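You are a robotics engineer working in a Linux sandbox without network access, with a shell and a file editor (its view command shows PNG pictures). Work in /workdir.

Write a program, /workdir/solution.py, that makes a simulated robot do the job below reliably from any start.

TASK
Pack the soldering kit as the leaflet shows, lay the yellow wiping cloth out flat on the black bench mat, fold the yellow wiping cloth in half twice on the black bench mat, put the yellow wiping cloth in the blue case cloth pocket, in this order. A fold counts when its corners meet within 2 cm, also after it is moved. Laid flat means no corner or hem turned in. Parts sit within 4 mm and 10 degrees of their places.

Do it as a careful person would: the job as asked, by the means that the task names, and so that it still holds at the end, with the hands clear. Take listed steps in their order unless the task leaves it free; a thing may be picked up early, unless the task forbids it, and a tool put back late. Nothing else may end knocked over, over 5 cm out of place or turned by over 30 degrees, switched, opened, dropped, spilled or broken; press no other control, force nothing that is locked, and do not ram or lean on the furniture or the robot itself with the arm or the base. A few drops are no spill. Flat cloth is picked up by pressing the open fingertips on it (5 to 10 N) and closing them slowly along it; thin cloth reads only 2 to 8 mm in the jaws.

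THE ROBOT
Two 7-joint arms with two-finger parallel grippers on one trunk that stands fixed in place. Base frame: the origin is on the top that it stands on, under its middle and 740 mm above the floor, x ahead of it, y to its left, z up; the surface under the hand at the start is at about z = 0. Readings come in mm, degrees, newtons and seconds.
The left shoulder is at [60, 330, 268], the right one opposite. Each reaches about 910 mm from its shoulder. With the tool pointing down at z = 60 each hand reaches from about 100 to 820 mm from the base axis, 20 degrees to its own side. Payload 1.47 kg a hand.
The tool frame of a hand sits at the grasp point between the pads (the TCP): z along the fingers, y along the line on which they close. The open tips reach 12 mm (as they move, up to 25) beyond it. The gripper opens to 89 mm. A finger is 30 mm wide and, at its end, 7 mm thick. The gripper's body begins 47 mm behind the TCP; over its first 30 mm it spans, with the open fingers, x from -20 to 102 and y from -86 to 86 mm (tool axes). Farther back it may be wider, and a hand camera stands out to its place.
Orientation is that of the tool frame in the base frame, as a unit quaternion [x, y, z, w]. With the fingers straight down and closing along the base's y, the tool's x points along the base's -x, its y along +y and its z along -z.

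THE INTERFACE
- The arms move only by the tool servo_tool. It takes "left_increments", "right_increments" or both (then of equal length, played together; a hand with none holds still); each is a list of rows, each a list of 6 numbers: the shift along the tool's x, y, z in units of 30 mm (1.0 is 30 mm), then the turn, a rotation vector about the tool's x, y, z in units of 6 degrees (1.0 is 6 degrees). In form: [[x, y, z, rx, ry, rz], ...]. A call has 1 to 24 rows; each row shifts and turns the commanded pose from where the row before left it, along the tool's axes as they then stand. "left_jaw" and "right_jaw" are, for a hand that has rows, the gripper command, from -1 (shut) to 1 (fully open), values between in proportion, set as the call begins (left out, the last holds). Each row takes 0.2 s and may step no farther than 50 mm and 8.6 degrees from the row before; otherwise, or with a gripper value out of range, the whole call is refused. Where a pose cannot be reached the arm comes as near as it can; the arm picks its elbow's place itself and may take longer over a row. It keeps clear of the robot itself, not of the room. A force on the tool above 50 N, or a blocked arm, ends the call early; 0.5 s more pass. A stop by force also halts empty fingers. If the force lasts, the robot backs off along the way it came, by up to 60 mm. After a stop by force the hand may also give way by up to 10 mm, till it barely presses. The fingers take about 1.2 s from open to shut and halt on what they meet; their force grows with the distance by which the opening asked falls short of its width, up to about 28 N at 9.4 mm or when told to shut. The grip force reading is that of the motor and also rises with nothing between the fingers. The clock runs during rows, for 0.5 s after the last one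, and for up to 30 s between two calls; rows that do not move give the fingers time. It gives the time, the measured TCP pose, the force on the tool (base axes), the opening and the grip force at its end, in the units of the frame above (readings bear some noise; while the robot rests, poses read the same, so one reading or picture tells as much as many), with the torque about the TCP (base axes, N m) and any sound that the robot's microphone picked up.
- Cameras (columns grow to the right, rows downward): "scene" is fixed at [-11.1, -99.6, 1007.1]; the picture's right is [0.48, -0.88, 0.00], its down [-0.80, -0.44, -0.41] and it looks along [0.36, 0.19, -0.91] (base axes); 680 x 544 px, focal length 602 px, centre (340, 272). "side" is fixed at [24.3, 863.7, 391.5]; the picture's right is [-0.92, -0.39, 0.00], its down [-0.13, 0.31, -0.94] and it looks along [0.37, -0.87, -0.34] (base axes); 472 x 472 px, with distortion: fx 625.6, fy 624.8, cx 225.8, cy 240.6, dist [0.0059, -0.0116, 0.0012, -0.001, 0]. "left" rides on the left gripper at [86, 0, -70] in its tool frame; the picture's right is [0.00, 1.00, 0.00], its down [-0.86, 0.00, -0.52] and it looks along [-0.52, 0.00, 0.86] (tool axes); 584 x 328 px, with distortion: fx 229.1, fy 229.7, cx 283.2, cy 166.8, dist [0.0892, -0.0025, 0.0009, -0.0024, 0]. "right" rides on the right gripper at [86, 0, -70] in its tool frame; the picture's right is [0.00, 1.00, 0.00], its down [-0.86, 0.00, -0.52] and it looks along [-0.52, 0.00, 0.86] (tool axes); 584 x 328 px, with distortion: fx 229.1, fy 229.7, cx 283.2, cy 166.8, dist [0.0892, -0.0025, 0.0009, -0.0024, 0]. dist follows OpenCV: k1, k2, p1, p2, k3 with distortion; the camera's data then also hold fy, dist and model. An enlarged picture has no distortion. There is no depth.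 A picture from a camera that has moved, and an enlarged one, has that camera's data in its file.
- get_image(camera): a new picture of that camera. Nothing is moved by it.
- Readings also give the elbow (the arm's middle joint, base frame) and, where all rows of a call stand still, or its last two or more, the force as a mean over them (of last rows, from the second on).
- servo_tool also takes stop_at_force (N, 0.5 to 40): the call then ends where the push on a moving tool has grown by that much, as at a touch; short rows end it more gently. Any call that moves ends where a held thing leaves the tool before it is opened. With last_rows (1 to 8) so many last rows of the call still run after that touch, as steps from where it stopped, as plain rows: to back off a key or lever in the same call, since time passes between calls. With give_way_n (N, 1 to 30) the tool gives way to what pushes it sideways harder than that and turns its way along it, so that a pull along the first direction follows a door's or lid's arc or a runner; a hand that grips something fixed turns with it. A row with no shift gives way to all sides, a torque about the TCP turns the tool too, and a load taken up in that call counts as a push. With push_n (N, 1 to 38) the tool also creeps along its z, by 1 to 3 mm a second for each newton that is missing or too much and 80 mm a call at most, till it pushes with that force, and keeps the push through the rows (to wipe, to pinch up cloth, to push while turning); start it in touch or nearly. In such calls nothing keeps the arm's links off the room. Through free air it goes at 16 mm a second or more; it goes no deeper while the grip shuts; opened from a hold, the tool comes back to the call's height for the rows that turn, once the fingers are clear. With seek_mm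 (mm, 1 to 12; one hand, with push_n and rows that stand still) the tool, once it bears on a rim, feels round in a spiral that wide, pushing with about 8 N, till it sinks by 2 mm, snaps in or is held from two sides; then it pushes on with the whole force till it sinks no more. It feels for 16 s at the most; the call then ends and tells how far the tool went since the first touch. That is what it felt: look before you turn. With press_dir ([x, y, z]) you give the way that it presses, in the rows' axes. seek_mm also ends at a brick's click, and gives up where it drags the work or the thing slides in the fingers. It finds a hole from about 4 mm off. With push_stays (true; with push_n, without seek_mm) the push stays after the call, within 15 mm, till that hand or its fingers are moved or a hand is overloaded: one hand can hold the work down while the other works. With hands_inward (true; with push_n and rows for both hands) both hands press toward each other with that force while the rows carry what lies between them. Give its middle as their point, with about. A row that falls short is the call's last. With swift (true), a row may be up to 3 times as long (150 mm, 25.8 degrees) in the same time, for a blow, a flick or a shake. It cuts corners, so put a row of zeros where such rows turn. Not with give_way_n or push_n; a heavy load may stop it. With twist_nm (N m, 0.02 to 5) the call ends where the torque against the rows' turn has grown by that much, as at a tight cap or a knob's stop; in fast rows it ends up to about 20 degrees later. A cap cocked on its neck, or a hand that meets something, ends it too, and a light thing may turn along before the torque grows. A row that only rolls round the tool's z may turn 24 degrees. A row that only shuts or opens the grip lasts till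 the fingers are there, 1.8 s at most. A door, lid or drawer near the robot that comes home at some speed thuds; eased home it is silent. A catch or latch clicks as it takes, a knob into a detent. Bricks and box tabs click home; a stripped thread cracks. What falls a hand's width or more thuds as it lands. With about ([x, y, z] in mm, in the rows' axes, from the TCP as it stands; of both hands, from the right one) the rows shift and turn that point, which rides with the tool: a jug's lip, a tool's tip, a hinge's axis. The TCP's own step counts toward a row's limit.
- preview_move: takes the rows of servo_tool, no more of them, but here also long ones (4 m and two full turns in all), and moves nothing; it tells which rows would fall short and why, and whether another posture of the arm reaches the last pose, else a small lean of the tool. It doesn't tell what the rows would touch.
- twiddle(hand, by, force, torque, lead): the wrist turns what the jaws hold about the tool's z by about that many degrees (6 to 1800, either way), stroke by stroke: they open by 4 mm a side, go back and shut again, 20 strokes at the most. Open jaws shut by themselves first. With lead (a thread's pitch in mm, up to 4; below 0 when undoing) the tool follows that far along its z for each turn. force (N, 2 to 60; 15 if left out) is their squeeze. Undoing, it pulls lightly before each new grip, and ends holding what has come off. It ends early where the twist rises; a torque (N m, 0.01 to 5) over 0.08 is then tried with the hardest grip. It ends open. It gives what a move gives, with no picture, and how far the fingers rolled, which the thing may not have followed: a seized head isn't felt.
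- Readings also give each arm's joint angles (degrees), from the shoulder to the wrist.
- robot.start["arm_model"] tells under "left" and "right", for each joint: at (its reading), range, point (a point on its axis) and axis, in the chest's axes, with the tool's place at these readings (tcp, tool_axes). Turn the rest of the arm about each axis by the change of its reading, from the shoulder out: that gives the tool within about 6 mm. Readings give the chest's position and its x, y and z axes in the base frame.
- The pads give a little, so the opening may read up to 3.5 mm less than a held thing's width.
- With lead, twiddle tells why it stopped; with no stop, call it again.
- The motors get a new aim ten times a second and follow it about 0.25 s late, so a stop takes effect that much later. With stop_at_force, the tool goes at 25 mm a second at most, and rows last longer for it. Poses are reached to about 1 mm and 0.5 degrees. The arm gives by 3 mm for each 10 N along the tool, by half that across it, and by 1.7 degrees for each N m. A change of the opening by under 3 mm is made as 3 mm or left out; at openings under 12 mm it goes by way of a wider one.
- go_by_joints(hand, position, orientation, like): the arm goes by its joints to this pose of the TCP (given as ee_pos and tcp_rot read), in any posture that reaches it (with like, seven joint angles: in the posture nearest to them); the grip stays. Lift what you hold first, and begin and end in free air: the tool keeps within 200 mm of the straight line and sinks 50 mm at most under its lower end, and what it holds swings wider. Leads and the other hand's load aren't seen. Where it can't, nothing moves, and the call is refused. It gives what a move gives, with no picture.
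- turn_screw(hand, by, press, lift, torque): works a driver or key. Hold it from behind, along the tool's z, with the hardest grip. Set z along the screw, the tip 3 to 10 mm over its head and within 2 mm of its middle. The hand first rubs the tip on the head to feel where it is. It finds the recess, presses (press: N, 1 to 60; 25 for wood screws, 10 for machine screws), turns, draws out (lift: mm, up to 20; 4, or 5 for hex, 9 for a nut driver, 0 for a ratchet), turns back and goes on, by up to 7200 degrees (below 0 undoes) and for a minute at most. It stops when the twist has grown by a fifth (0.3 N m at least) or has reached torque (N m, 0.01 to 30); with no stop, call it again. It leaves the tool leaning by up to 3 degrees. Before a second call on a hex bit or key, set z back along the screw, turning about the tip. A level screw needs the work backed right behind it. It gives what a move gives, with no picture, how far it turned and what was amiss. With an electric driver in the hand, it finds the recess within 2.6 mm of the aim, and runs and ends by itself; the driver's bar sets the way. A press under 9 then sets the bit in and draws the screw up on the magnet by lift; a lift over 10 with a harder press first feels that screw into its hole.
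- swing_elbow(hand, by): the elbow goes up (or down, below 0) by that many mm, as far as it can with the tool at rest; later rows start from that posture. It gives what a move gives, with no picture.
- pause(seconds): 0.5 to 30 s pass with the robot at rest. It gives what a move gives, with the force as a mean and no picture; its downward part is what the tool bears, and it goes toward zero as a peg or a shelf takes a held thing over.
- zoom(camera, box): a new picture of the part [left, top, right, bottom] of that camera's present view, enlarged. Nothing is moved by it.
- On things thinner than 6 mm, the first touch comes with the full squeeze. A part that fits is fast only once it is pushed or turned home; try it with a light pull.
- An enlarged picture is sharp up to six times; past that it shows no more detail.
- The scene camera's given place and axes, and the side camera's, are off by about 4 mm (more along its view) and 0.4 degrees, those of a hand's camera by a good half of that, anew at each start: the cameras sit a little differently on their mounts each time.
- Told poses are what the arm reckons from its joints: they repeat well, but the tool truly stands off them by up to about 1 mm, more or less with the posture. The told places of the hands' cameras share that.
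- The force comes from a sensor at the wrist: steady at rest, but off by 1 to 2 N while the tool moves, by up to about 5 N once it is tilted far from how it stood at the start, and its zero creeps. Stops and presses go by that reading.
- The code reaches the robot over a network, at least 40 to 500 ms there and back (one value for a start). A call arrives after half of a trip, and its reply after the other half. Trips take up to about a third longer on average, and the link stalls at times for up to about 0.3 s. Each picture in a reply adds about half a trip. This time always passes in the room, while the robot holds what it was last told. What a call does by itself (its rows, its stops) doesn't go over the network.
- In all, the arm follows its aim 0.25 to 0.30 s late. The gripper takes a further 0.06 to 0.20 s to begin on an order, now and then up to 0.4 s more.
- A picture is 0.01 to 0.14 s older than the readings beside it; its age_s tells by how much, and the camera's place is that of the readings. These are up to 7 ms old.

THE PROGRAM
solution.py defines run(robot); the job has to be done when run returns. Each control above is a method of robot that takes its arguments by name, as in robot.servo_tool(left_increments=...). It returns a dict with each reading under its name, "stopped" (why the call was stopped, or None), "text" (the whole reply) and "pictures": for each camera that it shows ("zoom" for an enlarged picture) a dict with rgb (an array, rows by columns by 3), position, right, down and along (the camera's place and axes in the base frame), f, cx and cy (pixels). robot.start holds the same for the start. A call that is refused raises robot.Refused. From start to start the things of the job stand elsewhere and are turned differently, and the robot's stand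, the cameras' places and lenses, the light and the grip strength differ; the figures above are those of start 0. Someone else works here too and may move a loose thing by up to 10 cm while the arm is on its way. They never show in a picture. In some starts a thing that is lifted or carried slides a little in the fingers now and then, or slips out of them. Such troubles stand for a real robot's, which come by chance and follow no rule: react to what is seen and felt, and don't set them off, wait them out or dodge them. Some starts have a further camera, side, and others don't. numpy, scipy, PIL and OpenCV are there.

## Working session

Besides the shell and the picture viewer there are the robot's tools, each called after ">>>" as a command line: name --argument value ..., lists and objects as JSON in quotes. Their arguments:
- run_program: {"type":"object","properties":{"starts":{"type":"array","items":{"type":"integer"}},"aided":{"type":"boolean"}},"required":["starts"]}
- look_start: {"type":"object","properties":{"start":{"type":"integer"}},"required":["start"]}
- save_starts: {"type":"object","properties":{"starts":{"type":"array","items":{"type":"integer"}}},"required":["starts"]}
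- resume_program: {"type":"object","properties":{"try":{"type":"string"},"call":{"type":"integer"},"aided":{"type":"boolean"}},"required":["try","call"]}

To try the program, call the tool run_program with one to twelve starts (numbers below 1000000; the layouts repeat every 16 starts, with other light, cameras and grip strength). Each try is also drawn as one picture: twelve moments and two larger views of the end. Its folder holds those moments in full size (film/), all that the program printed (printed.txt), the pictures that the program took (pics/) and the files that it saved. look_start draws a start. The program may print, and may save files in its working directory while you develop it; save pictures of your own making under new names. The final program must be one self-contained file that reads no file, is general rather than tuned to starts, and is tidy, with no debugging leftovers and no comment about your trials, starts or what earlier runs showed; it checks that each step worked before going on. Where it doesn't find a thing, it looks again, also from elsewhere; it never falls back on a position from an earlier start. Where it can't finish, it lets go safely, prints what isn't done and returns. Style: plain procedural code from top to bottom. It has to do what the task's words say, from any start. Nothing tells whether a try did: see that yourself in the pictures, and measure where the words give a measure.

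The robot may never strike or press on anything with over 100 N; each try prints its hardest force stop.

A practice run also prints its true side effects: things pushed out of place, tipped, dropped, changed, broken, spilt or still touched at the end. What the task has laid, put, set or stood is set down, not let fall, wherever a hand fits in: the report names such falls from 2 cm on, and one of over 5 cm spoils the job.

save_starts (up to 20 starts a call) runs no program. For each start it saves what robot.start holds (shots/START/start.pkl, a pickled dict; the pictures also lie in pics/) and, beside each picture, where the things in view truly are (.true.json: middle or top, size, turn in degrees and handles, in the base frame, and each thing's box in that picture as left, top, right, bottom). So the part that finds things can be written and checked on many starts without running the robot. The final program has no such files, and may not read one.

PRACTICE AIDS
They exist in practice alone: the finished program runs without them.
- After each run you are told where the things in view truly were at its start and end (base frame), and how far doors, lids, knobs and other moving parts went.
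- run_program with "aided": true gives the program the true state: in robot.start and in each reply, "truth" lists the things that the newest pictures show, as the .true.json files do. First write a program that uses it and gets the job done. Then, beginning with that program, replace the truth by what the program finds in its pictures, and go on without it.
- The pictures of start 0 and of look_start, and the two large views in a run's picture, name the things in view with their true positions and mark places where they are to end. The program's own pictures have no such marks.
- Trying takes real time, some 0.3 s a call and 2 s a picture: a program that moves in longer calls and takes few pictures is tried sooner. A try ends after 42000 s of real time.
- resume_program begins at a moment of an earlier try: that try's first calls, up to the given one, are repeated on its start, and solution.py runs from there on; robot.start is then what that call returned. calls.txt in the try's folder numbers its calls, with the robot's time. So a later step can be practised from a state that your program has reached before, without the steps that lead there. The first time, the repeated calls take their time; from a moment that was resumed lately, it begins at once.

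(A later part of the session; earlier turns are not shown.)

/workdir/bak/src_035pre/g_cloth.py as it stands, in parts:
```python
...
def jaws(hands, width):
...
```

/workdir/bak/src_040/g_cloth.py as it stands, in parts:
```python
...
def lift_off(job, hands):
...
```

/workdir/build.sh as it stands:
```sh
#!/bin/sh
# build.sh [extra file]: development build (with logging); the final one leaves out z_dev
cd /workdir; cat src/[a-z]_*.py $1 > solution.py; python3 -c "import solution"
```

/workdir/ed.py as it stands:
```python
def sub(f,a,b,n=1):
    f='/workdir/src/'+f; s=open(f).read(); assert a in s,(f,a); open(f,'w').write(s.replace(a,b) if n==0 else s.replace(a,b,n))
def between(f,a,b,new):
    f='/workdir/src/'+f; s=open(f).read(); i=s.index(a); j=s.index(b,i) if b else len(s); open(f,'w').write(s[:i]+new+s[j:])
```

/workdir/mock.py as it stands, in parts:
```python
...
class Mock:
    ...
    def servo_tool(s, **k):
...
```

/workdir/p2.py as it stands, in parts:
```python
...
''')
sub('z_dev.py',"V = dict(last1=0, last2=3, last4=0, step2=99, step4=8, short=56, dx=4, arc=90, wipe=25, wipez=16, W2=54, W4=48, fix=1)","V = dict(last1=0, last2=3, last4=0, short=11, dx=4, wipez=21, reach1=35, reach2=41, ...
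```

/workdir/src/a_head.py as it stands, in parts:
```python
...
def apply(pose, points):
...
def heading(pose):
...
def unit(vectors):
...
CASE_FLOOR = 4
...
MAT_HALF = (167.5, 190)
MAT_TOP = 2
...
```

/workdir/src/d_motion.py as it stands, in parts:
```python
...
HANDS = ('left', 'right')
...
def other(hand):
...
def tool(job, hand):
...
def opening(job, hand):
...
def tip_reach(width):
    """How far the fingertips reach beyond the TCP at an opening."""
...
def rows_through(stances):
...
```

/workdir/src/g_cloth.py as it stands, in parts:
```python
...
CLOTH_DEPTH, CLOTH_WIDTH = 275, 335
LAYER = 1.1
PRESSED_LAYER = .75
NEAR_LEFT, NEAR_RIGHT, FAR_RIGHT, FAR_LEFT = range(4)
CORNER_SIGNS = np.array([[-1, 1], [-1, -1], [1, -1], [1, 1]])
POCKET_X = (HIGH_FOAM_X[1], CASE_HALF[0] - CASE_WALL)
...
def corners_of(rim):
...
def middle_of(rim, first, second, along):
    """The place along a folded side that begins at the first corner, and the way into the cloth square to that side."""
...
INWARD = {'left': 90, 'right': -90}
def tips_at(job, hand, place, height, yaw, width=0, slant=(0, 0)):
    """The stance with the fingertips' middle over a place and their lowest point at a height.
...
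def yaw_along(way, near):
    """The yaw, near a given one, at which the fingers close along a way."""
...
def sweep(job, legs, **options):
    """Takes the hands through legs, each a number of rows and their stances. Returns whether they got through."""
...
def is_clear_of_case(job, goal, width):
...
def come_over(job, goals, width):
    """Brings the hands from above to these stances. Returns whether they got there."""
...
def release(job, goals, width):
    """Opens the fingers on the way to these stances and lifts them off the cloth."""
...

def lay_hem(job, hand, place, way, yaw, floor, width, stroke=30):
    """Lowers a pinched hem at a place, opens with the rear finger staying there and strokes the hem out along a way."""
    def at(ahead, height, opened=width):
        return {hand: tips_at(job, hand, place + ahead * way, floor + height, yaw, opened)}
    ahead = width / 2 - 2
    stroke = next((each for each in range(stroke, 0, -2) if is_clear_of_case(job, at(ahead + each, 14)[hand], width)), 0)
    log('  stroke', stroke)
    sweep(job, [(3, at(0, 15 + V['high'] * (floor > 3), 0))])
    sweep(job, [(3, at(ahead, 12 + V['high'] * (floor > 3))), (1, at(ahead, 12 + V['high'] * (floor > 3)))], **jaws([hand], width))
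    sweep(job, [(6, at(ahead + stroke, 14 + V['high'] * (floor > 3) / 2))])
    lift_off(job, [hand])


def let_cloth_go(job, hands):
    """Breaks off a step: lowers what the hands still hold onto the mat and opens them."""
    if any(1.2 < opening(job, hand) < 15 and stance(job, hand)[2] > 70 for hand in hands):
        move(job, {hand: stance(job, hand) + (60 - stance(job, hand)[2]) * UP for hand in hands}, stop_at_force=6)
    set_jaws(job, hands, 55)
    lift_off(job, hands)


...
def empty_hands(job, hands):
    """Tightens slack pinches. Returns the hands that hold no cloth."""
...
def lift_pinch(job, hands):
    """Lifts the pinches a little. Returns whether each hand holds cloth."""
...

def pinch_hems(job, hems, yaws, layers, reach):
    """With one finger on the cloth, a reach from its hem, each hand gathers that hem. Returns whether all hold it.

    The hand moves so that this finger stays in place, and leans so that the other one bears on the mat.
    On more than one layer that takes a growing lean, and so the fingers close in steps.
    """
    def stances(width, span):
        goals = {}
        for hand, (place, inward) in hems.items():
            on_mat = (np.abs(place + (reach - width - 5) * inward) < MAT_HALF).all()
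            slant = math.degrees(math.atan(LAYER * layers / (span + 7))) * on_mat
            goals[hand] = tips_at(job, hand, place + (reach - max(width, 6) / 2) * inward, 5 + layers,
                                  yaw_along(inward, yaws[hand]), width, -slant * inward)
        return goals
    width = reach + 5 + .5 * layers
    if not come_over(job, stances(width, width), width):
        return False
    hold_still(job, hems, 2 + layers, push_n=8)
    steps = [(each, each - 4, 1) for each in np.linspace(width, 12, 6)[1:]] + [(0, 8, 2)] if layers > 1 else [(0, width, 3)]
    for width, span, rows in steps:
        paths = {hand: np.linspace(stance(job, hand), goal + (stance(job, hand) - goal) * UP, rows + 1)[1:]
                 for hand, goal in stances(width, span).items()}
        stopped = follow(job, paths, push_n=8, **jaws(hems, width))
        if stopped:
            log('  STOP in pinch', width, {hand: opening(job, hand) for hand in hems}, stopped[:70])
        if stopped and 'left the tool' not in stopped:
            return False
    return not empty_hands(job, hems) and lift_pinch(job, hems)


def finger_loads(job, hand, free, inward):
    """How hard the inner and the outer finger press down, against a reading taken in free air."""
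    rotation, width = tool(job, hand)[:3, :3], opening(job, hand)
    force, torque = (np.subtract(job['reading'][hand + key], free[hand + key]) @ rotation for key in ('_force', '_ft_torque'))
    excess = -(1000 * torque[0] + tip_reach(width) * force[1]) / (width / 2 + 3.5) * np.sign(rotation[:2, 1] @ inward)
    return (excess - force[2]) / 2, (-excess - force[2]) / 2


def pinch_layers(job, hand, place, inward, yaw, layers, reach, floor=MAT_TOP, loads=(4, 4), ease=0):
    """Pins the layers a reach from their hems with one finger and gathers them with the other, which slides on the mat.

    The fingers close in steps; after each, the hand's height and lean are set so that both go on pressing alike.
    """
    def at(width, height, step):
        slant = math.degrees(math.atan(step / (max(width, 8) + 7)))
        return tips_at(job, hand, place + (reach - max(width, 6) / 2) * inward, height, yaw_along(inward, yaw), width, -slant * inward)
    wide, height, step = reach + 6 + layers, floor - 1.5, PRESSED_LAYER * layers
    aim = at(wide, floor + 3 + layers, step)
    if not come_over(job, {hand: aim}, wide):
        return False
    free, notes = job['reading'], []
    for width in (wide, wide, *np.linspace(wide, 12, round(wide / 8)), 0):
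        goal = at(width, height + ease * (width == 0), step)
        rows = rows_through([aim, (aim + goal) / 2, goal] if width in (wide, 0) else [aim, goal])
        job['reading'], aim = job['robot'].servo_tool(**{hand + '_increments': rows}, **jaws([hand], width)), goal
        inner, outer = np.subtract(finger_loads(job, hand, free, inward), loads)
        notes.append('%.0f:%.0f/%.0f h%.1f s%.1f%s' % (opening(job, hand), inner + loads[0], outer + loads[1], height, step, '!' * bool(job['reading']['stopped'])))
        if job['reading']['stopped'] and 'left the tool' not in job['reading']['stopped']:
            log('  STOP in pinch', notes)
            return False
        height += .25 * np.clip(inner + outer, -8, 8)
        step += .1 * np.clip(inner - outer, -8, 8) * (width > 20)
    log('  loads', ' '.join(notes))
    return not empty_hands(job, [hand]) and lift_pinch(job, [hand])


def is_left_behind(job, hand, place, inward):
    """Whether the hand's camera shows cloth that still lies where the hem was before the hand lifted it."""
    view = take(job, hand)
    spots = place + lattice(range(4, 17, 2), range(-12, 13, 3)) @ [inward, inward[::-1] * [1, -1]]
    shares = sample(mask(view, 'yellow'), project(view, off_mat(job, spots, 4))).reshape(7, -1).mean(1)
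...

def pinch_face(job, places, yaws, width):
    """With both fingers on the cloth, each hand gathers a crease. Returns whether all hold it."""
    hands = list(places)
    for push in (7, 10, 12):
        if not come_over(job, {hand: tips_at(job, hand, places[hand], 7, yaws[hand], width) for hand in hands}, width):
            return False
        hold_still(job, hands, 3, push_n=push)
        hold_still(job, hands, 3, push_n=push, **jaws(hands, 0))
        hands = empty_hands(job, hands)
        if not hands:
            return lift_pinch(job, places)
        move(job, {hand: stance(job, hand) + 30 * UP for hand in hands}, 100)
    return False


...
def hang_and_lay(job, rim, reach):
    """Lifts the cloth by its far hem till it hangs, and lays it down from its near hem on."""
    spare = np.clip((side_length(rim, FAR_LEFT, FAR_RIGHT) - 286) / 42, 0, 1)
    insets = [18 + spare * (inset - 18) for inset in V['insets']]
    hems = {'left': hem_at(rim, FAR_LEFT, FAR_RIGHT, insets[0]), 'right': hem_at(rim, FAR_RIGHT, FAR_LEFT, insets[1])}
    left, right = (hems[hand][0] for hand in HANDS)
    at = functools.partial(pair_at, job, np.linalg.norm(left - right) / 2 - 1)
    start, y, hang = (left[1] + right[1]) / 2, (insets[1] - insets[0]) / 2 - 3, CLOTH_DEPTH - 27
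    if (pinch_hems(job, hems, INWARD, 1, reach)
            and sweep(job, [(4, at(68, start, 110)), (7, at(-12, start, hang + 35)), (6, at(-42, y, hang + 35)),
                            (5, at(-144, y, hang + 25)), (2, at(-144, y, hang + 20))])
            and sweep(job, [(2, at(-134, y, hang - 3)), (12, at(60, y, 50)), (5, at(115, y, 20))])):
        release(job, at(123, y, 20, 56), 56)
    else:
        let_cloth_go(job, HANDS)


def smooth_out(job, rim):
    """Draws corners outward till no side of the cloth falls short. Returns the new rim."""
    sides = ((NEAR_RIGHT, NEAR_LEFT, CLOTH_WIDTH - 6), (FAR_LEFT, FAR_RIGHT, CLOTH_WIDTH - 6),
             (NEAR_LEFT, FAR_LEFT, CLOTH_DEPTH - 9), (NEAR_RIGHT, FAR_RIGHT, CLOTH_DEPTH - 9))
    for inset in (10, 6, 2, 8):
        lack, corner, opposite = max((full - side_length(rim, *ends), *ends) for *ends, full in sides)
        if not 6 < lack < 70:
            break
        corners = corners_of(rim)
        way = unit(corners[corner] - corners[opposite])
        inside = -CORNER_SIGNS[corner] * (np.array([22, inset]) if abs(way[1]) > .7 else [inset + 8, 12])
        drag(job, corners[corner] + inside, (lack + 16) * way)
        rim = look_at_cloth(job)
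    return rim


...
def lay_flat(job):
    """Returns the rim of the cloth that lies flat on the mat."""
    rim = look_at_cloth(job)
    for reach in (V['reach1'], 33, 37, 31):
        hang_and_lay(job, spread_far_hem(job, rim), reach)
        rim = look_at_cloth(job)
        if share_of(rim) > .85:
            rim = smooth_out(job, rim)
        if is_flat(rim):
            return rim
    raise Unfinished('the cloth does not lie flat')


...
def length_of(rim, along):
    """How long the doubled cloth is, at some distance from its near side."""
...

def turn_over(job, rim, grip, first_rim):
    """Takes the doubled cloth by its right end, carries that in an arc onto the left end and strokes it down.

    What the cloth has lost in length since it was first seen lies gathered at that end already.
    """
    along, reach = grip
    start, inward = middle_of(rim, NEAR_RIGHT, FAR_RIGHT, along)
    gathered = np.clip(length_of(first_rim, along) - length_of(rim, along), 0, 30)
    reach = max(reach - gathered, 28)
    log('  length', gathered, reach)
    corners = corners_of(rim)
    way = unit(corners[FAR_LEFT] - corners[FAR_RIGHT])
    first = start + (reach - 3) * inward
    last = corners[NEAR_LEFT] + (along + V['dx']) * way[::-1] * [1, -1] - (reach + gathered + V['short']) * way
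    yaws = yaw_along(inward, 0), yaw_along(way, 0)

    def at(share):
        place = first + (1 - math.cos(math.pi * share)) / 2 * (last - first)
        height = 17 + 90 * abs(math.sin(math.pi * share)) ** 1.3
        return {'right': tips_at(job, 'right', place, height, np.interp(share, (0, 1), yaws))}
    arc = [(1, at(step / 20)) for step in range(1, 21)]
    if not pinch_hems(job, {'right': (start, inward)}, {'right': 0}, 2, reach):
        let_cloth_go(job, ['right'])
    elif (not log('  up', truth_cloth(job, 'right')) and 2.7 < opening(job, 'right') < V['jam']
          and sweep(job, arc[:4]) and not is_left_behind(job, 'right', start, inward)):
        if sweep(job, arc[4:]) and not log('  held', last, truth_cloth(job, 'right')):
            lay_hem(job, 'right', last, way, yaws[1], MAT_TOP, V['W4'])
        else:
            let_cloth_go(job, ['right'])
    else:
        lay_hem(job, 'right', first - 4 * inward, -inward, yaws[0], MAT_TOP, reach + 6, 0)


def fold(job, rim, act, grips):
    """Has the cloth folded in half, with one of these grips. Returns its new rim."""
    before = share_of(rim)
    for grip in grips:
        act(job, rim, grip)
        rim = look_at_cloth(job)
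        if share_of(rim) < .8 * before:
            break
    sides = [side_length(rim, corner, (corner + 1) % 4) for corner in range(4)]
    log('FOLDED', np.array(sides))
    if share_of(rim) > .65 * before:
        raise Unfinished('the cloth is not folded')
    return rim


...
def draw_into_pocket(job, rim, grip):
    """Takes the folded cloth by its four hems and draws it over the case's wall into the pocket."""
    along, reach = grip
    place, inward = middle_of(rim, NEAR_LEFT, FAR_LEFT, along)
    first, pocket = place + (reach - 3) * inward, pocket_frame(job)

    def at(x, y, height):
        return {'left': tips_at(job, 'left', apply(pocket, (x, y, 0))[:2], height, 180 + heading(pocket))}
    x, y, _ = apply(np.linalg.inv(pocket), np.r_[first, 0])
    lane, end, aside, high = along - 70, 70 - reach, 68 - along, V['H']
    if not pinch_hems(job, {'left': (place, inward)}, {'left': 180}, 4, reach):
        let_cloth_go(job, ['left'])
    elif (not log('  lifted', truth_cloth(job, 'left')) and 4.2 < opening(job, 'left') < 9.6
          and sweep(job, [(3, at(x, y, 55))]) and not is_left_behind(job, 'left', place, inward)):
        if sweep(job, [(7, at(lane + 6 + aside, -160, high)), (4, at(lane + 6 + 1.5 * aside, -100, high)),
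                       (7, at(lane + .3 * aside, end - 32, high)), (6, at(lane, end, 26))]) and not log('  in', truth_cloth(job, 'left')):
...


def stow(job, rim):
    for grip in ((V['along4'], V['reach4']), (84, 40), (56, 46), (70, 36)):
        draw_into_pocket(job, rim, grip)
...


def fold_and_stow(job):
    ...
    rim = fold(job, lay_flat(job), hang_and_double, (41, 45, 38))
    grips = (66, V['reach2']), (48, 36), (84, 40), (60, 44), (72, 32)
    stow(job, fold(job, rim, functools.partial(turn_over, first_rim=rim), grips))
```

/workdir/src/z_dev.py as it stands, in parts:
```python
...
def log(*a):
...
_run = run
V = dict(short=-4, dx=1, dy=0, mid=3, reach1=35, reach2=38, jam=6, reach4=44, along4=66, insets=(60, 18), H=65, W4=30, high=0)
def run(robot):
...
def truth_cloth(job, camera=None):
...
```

```bash
cd /workdir; for d in runs/050_*; do grep -h "loads\|RESULT\|OFF\|STOP\|Trace" $d/log.txt | sed 's/^\[[^]]*\] *//; s/ T .*//; s/ h[-0-9.]* s[-0-9.]*//g; s/loads//' | tr '\n' ' ' | sed 's/RESULT \([a-z]* [0-9]* [A-Za-z]* [0-9.]*\)/=> \1\n/g'; done; grep -h loads runs/050_start2566/log.txt
```

```text
 31:2/0 31:5/-0 32:7/1 25:1/3 18:1/4 12:3/7 8:7/3 => right 24 True 2.2
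 OFF 0 None {'left': array([-0.6,  0.8, 22.5, -0. ,  0.1,  0.3])} => left 42 False 49.0
  34:2/0 34:5/-0 34:4/1 27:3/3 19:4/1 12:4/5 2:12/-2 => right 27 True 2.0
 OFF 25 None {'left': array([ -3.2,   1. , 121.7,  -0.2,   0.1,   0.1])} => left 45 False 52.1
  37:5/-0 37:4/3 37:4/3 31:2/5 24:4/2 17:7/2 11:7/1 3:8/3 => right 30 True 2.2
 OFF 0 None {'left': array([-0.5,  0.2, 22.8, -0.2, -0.1, -0. ])} => left 48 False 54.8
  41:5/0 40:5/0 40:2/5 33:4/3 23:4/3 16:4/4 9:4/2 3:8/2 => right 33 True 2.3
 OFF 0 None {'left': array([-0.1,  0.5, 21.2,  0.4,  0.2, -0.3])} => left 52 False 58.9
  43:6/-0 43:4/3 43:4/3 35:3/3 26:4/4 18:3/3 8:1/7 2:10/-1 => right 36 True 2.4
 OFF 0 None {'left': array([ 0.3, -1.3, 21.5,  0.1,  0.1,  0.1])} => left 56 False 62.8
  47:4/0 47:4/0 47:3/3 39:3/3 30:4/2 24:3/4 17:4/3 11:1/5 3:11/-2 => right 39 True 2.4
 OFF 150 None {'left': array([ 5.4, -0.4, -0.4,  0.5,  0.2, -0.5])} => left 60 False 66.8
  49:6/-0 49:3/3 49:3/3 42:6/3 32:4/5 25:3/3 19:6/2 9:1/6 3:11/-2 => right 42 True 2.4
 OFF 0 None {'left': array([ 0.5,  0. , 25.3,  0.1, -0.1,  0.2])} => left 24 False 31.2
  52:5/-0 52:6/-0 52:2/4 44:4/3 36:4/2 26:6/3 19:2/3 11:0/7 8:13/0 => right 45 True 3.2
 OFF 0 None {'left': array([-0. , -0.2, 26. ,  0.1,  0. , -0.2])} => left 27 False 34.5
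  56:7/-0 55:5/2 55:5/2 48:3/5 39:5/3 33:1/4 26:4/3 18:3/6 13:2/7 8:0/8 => right 48 True 7.8
 OFF 0 None {'left': array([-0.3, -0.3, 25.9,  0.4,  0.2, -0.1])} => left 30 False 37.4
  60:4/1 60:4/0 60:4/3 52:2/3 44:3/4 34:5/4 27:3/4 18:0/7 12:-1/7 2:5/4 => right 52 True 2.3
  40:5/-1 40:1/2 40:2/4 33:4/3 26:5/1 18:4/3 12:1/8 4:7/0 => left 33 True 2.3
  64:5/0 64:6/2 64:4/2 56:4/2 49:1/4 42:4/4 33:3/5 27:5/3 19:3/4 12:-1/9 10:1/9 => right 56 True 2.4
  43:2/0 43:1/3 43:6/0 36:1/4 28:3/3 19:4/3 12:5/2 3:11/-2 => left 36 True 2.4
  68:5/-1 68:4/2 68:4/2 60:6/2 52:5/4 43:2/4 35:4/3 28:3/3 20:2/5 10:4/5 3:14/-4 => right 60 True 3.2
 OFF 0 None {'left': array([-0.8,  0.6, 23.3, -0. ,  0.2, -0.1])} => left 39 False 45.4
 [ 187  22.0 #14]   loads 43:6/-0 h-1.5 s0.8 43:4/3 h-2.0 s1.4 43:4/3 h-2.3 s1.6 35:3/3 h-2.7 s1.7 26:4/4 h-3.2 s1.7 18:3/3 h-3.2 s1.8 8:1/7 h-3.7 s1.8 2:10/-1 h-3.6 s1.8
```

```bash
cd /workdir; cat f6.py | head -20; for r in 037 038 048 049; do echo == $r; python3 f6.py $r; done; grep -n "insets\|hem_at(rim, FAR" bak/src_038/g_cloth.py; head -qn1 runs/048_start*/log.txt | cut -c14-200
```

```text
# fold 1: corners A-D and B-C
import sys,re,glob,numpy as np
T=lambda l:np.array([list(map(int,c.split(','))) for c in re.findall(r'\[(-?\d+, -?\d+, -?\d+)\]',l.split(' T ')[1])])
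for d in sorted(sum([glob.glob('runs/%s_start*'%r) for r in sys.argv[1:]],[]),key=lambda d:(d[:8],int(d.split('start')[1]))):
    L=[l for l in open(d+'/log.txt').read().split('\n') if l]
    F=[k for k,l in enumerate(L) if 'FOLDED' in l]
    if not F or ' T ' not in L[F[0]-1]: continue
    v=eval(re.search(r'V (\{.*\})',L[0]).group(1)); c=T(L[F[0]-1])
    print(d[5:].replace('_start','_'),{k:v[k] for k in ('dy','mid','phi') if k in v},'A-D',c[0]-c[3],'B-C',c[1]-c[2],'D',c[3],'C',c[2])
== 037
037_10 {} A-D [-3  5  3] B-C [-3  9  2] D [-26 167   5] C [ -29 -171    9]
037_12 {} A-D [-5  6  2] B-C [-2  6  1] D [-27 170   4] C [ -30 -167   10]
037_16 {} A-D [-4  7  2] B-C [-4  6  2] D [-26 171   4] C [ -27 -166   10]
037_21 {} A-D [-3  8  2] B-C [-8  8  0] D [-30 168   4] C [ -26 -169    8]
037_33 {} A-D [-5  8  1] B-C [-5  9  1] D [-26 168   4] C [ -30 -168   10]
037_43 {} A-D [-20  -3   1] B-C [-2 -1  2] D [-15 177   5] C [ -32 -161    8]
037_46 {} A-D [-4  5  3] B-C [-3  7  1] D [-29 170   6] C [ -33 -167   10]
== 038
038_66 {'phi': 0} A-D [-9  8  2] B-C [-5  8  2] D [-21 160   3] C [ -32 -176   10]
038_69 {'phi': 0} A-D [-30  11  -2] B-C [-4  6  1] D [ -4 151   5] C [ -31 -178    8]
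038_77 {'phi': 0} A-D [-14   5   3] B-C [-24   6 -11] D [-18 163   4] C [  -8 -172   14]
038_81 {'phi': 1} A-D [-3  9  2] B-C [-7  8  1] D [-32 158   3] C [ -28 -178    8]
038_95 {'phi': 1} A-D [-3  8  2] B-C [-7  8  2] D [-29 160   5] C [ -29 -176    9]
038_100 {'phi': 1} A-D [-4  9  1] B-C [-4 10  2] D [-28 156   4] C [ -26 -180   10]
038_102 {'phi': 1} A-D [-5 11  1] B-C [-6 11  2] D [-29 156   4] C [ -29 -179    9]
038_107 {'phi': 1} A-D [-4  7  2] B-C [-4  8  2] D [-26 160   4] C [ -31 -176   10]
038_115 {'phi': 1.6} A-D [-2  7  1] B-C [-5  8  2] D [-32 158   4] C [ -29 -179    9]
038_119 {'phi': 1.6} A-D [ 21  23 -10] B-C [-5 19  0] D [-40 145  15] C [ -29 -185   10]
038_121 {'phi': 1.6} A-D [ 20  22 -10] B-C [-6 20  0] D [-37 145  16] C [ -29 -185   11]
== 048
048_1920 {'dy': 0, 'mid': 2} A-D [19 20 15] B-C [-7 18  0] D [-13 147   5] C [ -11 -184   12]
048_1937 {'dy': 0, 'mid': 4} A-D [-4  6  2] B-C [-5  9  2] D [-12 158   3] C [ -12 -178    9]
048_1954 {'dy': 10, 'mid': 2} A-D [-4  8  1] B-C [-4 11  1] D [-12 166   3] C [ -12 -171    9]
048_1971 {'dy': -10, 'mid': 4} A-D [-6 -4  3] B-C [-8  3 15] D [-10 150   3] C [  14 -180    3]
048_1988 {'dy': 0, 'mid': 2} A-D [-4  6  5] B-C [-4  8  1] D [ -5 159   3] C [ -13 -177   10]
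048_2005 {'dy': 0, 'mid': 4} A-D [-3  5  6] B-C [-3  7  2] D [-11 157   3] C [ -15 -180    9]
048_2022 {'dy': 10, 'mid': 4} A-D [-5 11  2] B-C [-5 11  1] D [ -4 163   3] C [ -12 -173   10]
048_2057 {'dy': 0, 'mid': 4} A-D [-13   2   6] B-C [-4  9  2] D [ -3 160   3] C [ -14 -179    9]
048_2074 {'dy': 0, 'mid': 2} A-D [-5  4  3] B-C [-5  8  2] D [-11 159   3] C [ -12 -178   10]
048_2091 {'dy': 0, 'mid': 4} A-D [-5  4  5] B-C [-3  4  1] D [-12 158   3] C [ -12 -179   10]
048_2111 {'dy': 0, 'mid': 2} A-D [-5  3  5] B-C [-5  7  1] D [-12 159   3] C [ -10 -179    9]
== 049
049_2304 {'dy': 0, 'mid': 3} A-D [-4  3  4] B-C [-3  5  2] D [-14 168   3] C [ -12 -169    9]
049_2321 {'dy': 0, 'mid': 3} A-D [0 7 5] B-C [-29   6   2] D [ -3 165   3] C [  25 -166    3]
049_2338 {'dy': 0, 'mid': 3} A-D [ 3 13  4] B-C [-6 16  1] D [  0 169   3] C [ -13 -169   11]
049_2355 {'dy': 0, 'mid': 3} A-D [-4  6  4] B-C [-4  7  1] D [-10 165   3] C [ -12 -172   10]
049_2372 {'dy': 0, 'mid': 3} A-D [-9  6  5] B-C [-5 11  2] D [ -5 168   3] C [ -11 -171   11]
049_2389 {'dy': 0, 'mid': 3} A-D [-4  4  6] B-C [-4 10  2] D [ -8 167   3] C [ -14 -172   10]
049_2406 {'dy': 0, 'mid': 3} A-D [-5  8  2] B-C [-4 11  1] D [-10 166   3] C [ -13 -172   10]
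049_2423 {'dy': 0, 'mid': 3} A-D [-3  7  4] B-C [-3 12  1] D [-13 166   3] C [ -10 -170   11]
049_2441 {'dy': 0, 'mid': 3} A-D [-26  12   0] B-C [-4 12  2] D [ 11 158   3] C [ -11 -169   10]
049_2458 {'dy': 0, 'mid': 3} A-D [-4  6  3] B-C [-3  9  2] D [-14 165   3] C [ -12 -173    9]
049_2495 {'dy': 0, 'mid': 3} A-D [-3  3  5] B-C [-4  7  2] D [-11 167   3] C [ -11 -172    9]
218:        place, inward = hem_at(rim, FAR_LEFT, NEAR_LEFT, along)
228:    hems = {'left': hem_at(rim, FAR_LEFT, FAR_RIGHT, 18), 'right': hem_at(rim, FAR_RIGHT, FAR_LEFT, 18)}
0] V {'short': 0, 'dx': 0, 'dy': 0, 'mid': 2, 'reach1': 35, 'reach2': 38, 'step2': 1, 'jam': 11, 'reach4': 44, 'along4': 62, 'insets': (60, 18)}
0] V {'short': 0, 'dx': 0, 'dy': 0, 'mid': 4, 'reach1': 35, 'reach2': 46, 'step2': 1, 'jam': 11, 'reach4': 44, 'along4': 45, 'insets': (60, 18)}
0] V {'short': 0, 'dx': 0, 'dy': 10, 'mid': 2, 'reach1': 35, 'reach2': 42, 'step2': 1, 'jam': 11, 'reach4': 52, 'along4': 62, 'insets': (60, 18)}
0] V {'short': 0, 'dx': 0, 'dy': -10, 'mid': 4, 'reach1': 35, 'reach2': 38, 'step2': 0, 'jam': 11, 'reach4': 52, 'along4': 45, 'insets': (60, 18)}
0] V {'short': 0, 'dx': 0, 'dy': 0, 'mid': 2, 'reach1': 35, 'reach2': 46, 'step2': 0, 'jam': 11, 'reach4': 38, 'along4': 62, 'insets': (60, 18)}
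0] V {'short': 0, 'dx': 0, 'dy': 0, 'mid': 4, 'reach1': 35, 'reach2': 42, 'step2': 0, 'jam': 11, 'reach4': 44, 'along4': 80, 'insets': (60, 18)}
0] V {'short': 0, 'dx': 0, 'dy': 10, 'mid': 4, 'reach1': 35, 'reach2': 38, 'step2': 1, 'jam': 11, 'reach4': 44, 'along4': 80, 'insets': (60, 18)}
0] V {'short': 0, 'dx': 0, 'dy': -10, 'mid': 2, 'reach1': 35, 'reach2': 46, 'step2': 1, 'jam': 11, 'reach4': 52, 'along4': 62, 'insets': (60, 18)}
0] V {'short': 0, 'dx': 0, 'dy': 0, 'mid': 4, 'reach1': 35, 'reach2': 42, 'step2': 1, 'jam': 11, 'reach4': 38, 'along4': 45, 'insets': (60, 18)}
0] V {'short': 0, 'dx': 0, 'dy': 0, 'mid': 2, 'reach1': 35, 'reach2': 38, 'step2': 0, 'jam': 11, 'reach4': 44, 'along4': 62, 'insets': (60, 18)}
0] V {'short': 0, 'dx': 0, 'dy': 0, 'mid': 4, 'reach1': 35, 'reach2': 52, 'step2': 1, 'jam': 11, 'reach4': 44, 'along4': 62, 'insets': (60, 18)}
0] V {'short': 0, 'dx': 0, 'dy': 0, 'mid': 2, 'reach1': 35, 'reach2': 52, 'step2': 1, 'jam': 11, 'reach4': 52, 'along4': 45, 'insets': (60, 18)}
```

```bash
cd /workdir; python3 - <<'E'
from ed import *
between('g_cloth.py','def pinch_hems(','def pinch_face(','''def finger_loads(job, hand, free, inward):
    """How hard the inner and the outer finger press down, against a reading taken in free air."""
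    rotation, width = tool(job, hand)[:3, :3], opening(job, hand)
    force, torque = (np.subtract(job['reading'][hand + key], free[hand + key]) @ rotation for key in ('_force', '_ft_torque'))
    excess = -(1000 * torque[0] + tip_reach(width) * force[1]) / (width / 2 + 3.5) * np.sign(rotation[:2, 1] @ inward)
    return (excess - force[2]) / 2, (-excess - force[2]) / 2


def pinch_hems(job, hems, yaws, layers, reach):
    """Each hand pins the cloth a reach from a hem with one finger and gathers it with the other. Returns whether all hold it.

    The fingers close in steps. After each, the hand's height and lean are set so that both go on pressing alike,
    unless the mat's edge lies between them.
    """
    wide, heights, rises, level = reach + 5.5 + .5 * layers, {}, {}, {}
    for hand, (place, inward) in hems.items():
        inner, outer = (np.abs(place + np.outer([reach, reach - wide - 2], inward)) < MAT_HALF).all(1)
        heights[hand], level[hand] = MAT_TOP * inner - 2, inner == outer
        rises[hand] = (PRESSED_LAYER * layers + .4) * level[hand]

    def stances(width, lift=0):
        return {hand: tips_at(job, hand, place + (reach - max(width, 6) / 2) * inward, heights[hand] + lift,
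                              yaw_along(inward, yaws[hand]), width,
                              -math.degrees(math.atan(rises[hand] / (max(width, 8) + 7))) * inward)
                for hand, (place, inward) in hems.items()}
    aims = stances(wide, 6 + layers)
    if not come_over(job, aims, wide):
        return False
    free, notes = job['reading'], []
    for width in (wide, wide, *np.linspace(wide, 12, round(wide / 8)), 0):
        goals, count = stances(width, V['ease'] * (width == 0)), 2 if width in (wide, 0) else 1
        rows = {hand + '_increments': rows_through(np.linspace(aims[hand], goals[hand], count + 1)) for hand in hems}
        job['reading'], aims = job['robot'].servo_tool(**rows, **jaws(hems, width)), goals
        if 'left the tool' not in (job['reading']['stopped'] or 'left the tool'):
            log('  STOP in pinch', notes, job['reading']['stopped'][:70])
            return False
        for hand, (_, inward) in hems.items():
            inner, outer = finger_loads(job, hand, free, inward)
            notes.append('%.0f:%.0f/%.0f%s' % (opening(job, hand), inner, outer, '!' * bool(job['reading']['stopped'])))
            heights[hand] += .25 * np.clip(inner + outer - FINGERS_PUSH, -8, 8)
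            rises[hand] += .1 * np.clip(inner - outer, -8, 8) * (width > 20 and level[hand])
    log('  loads', ' '.join(notes), np.array(list(rises.values())))
    return not empty_hands(job, hems) and lift_pinch(job, hems)


''')
sub('g_cloth.py','LAYER = 1.1\nPRESSED_LAYER = .75\n','PRESSED_LAYER = .75\nFINGERS_PUSH = 8\n')
between('g_cloth.py','def lay_hem(','def let_cloth_go(','''def lay_hem(job, hand, place, way, yaw, floor, width, stroke):
    """Lowers a pinched hem at a place, opens with the rear finger staying there and strokes the hem out along a way."""
    def at(ahead, height, opened=width):
        return {hand: tips_at(job, hand, place + ahead * way, floor + height, yaw, opened)}
    ahead = width / 2 - 2
    stroke = next((each for each in range(stroke, 0, -2) if is_clear_of_case(job, at(ahead + each, 14)[hand], width)), 0)
    log('  stroke', stroke)
    sweep(job, [(3, at(0, 15, 0))])
    sweep(job, [(3, at(ahead, 12)), (1, at(ahead, 12))], **jaws([hand], width))
    if stroke:
        sweep(job, [(6, at(ahead + stroke, 14))])
    lift_off(job, [hand])


''')
between('g_cloth.py',"    start, y, hang = (left[1]","def smooth_out(","""    start, y = (left[1] + right[1]) / 2, (insets[1] - insets[0]) / 2 - 3
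    hang, end, width = CLOTH_DEPTH + 8 - reach, 150 - reach, 39 + reach / 2
    if (pinch_hems(job, hems, INWARD, 1, reach)
            and sweep(job, [(4, at(end - 47, start, 110)), (7, at(-12, start, hang + 35)), (6, at(-42, y, hang + 35)),
                            (5, at(-144, y, hang + 25)), (2, at(-144, y, hang + 20))])
            and sweep(job, [(2, at(-134, y, hang - 3)), (12, at(end - 55, y, 50)), (5, at(end, y, 20))])):
        release(job, at(end + 8 + (reach - 35) * 2 / 3, y, 20, width), width)
    else:
        let_cloth_go(job, HANDS)


""")
between('g_cloth.py','def turn_over(','def fold(job','''def turn_over(job, rim, grip, first_rim):
    """Takes the doubled cloth by its right end, carries that in an arc onto the left end and strokes it down.

    What the cloth has lost in length since it was first seen lies gathered at that end already.
    """
    along, reach = grip
    start, inward = middle_of(rim, NEAR_RIGHT, FAR_RIGHT, along)
    gathered = np.clip(length_of(first_rim, along) - length_of(rim, along), 0, 30)
    log('  length', gathered, reach)
    corners = corners_of(rim)
    way = unit(corners[FAR_LEFT] - corners[FAR_RIGHT])
    first = start + (reach - 3) * inward
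    last = corners[NEAR_LEFT] + (along + V['dx']) * way[::-1] * [1, -1] - (reach + gathered + V['short']) * way
    yaws = yaw_along(inward, 0), yaw_along(way, 0)

    def at(share):
        place = first + (1 - math.cos(math.pi * share)) / 2 * (last - first)
        height = 17 + 90 * abs(math.sin(math.pi * share)) ** 1.3
        return {'right': tips_at(job, 'right', place, height, np.interp(share, (0, 1), yaws))}
    if not pinch_hems(job, {'right': (start, inward)}, {'right': 0}, 2, reach):
        let_cloth_go(job, ['right'])
    elif log('  up', truth_cloth(job, 'right')) or not 2.7 < opening(job, 'right') < V['jam']:
        lay_hem(job, 'right', first - 4 * inward, -inward, yaws[0], MAT_TOP, reach + 6, 0)
    elif sweep(job, [(1, at(step / 20)) for step in range(1, 21)]) and not log('  held', last, truth_cloth(job, 'right')):
        lay_hem(job, 'right', last, way, yaws[1], MAT_TOP, 42, 20)
    else:
        let_cloth_go(job, ['right'])


''')
between('g_cloth.py',"    elif (not log('  lifted'","def stow(","""    elif not 4.2 < opening(job, 'left') < V['jam4']:
        lay_hem(job, 'left', first - 4 * inward, -inward, yaw_along(inward, 180), MAT_TOP, reach + 6, 0)
    elif (sweep(job, [(3, at(x, y, 55))]) and not log('  lifted', truth_cloth(job, 'left'))
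          and sweep(job, [(7, at(lane + 6 + aside, -160, high)), (4, at(lane + 6 + 1.5 * aside, -100, high)),
                          (7, at(lane + .3 * aside, end - 32, high)), (6, at(lane, end, 26))]) and not log('  in', truth_cloth(job, 'left'))):
        lay_hem(job, 'left', apply(pocket, (lane, end, 0))[:2], pocket[:2, 1], 180 + heading(pocket), CASE_FLOOR, reach + 6, V['S4'])
    else:
        let_cloth_go(job, ['left'])


""")
sub('g_cloth.py',"((V['along4'], V['reach4']), (84, 40), (56, 46), (70, 36))","((V['along4'], V['reach4']), (90, 40))")
sub('g_cloth.py',"(66, V['reach2']), (48, 36), (84, 40), (60, 44), (72, 32)","(66, V['reach2']), (84, 36), (50, 44)")
sub('g_cloth.py',"for reach in (V['reach1'], 33, 37, 31):","for reach in (V['reach1'], 33):")
sub('z_dev.py',"H=65, W4=30, high=0)","H=62, ease=0, jam4=11, S4=10)")
E
cat > /tmp/e.py <<'E'
VARIANTS = [dict(reach1=a, reach2=b, reach4=c, ease=d, jam=9) for a, b, c, d in [
    (35, 30, 44, 0), (56, 36, 32, 0), (35, 42, 56, 0), (56, 54, 38, 0),
    (56, 30, 38, 1.5), (35, 36, 56, 1.5), (56, 42, 44, 1.5), (35, 54, 32, 1.5),
    (35, 36, 38, 0), (56, 30, 56, 0), (35, 42, 32, 1.5), (56, 36, 44, 1.5)]]
E
./build.sh /tmp/e.py; python3 mock.py 14; tail -22 /tmp/mock/x_start14/log.txt | cut -c1-170
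```

```text
Not done: the cloth is not in the pocket
14 ok, sim 566
[  23 485.9 #505]   pinched 0 [(3.0, 0.1), (3.0, 0.0)]
[  23 503.4 #514]   rewinding right [47.5, -19.4, -11.0, 120.8, -3.7, 78.3, -142.1]
[  23 503.4 #519] cloth [[-103, -130], [-130, -319], [139, -350], [103, -140]] 0.488 T [[-112, -140, 16], [-135, -324, 1], [137, -354, 1], [148, -125, 3]] 0.64
[  23 503.4 #519] FOLDED [338.  134.  344.  134.1]
[  23 503.4 #519]   length 0.0 30
[  23 516.0 #531]   loads 36:-0/0 36:-0/0 36:-0/0 30:-0/0 24:-0/0 18:-0/0 12:-0/0 3:-0/0 [1.9]
[  23 517.4 #533]   shut 1 [(3.0, 0.0)]
[  23 518.3 #534]   pinched 0 [(3.0, 0.0)]
[  23 518.3 #535]   up T [[-112, -140, 16], [-135, -324, 1], [137, -354, 1], [148, -125, 3]] 0.64
[  23 522.8 #537]   held [ 38.6 148. ] T [[-112, -140, 16], [-135, -324, 1], [137, -354, 1], [148, -125, 3]] 0.64
[  23 522.8 #537]   stroke 2
[  23 534.6 #543]   rewinding right [47.5, -19.4, -11.0, 120.8, -3.7, 78.3, -142.1]
[  24 534.6 #548] cloth [[-103, -130], [-130, -319], [139, -350], [103, -140]] 0.488 T [[-112, -140, 16], [-135, -324, 1], [137, -354, 1], [148, -125, 3]] 0.64
[  24 534.6 #548] FOLDED [170.8 126.3 181.2 144. ]
[  24 551.0 #562]   loads 52:-0/0 52:-0/0 52:-0/0 44:-0/0 36:-0/0 28:-0/0 20:-0/0 12:-0/0 3:-0/0 [3.4]
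[  24 552.4 #564]   shut 1 [(3.0, 0.1)]
[  24 553.3 #565]   pinched 0 [(3.0, 0.1)]
[  24 553.3 #565]   stroke 0
[  24 565.8 #572]   rewinding right [47.5, -19.4, -11.0, 120.8, -3.7, 78.3, -142.1]
[  24 565.8 #577] cloth [[-103, -130], [-130, -319], [139, -350], [103, -140]] 0.488 T [[-112, -140, 16], [-135, -324, 1], [137, -354, 1], [148, -125, 3]] 0.64
[  24 565.8 #577] NOT DONE the cloth is not in the pocket
[  24 565.8 #577]   rewinding right [47.5, -19.4, -11.0, 120.8, -3.7, 78.3, -142.1]
```

```bash
cd /workdir; python3 - <<'E'
from ed import *
sub('g_cloth.py',"yaws[1], MAT_TOP, 42, 20)","yaws[1], MAT_TOP, min(42, reach + 4), 20)")
E
./build.sh /tmp/e.py
```

```text
(no output)
```

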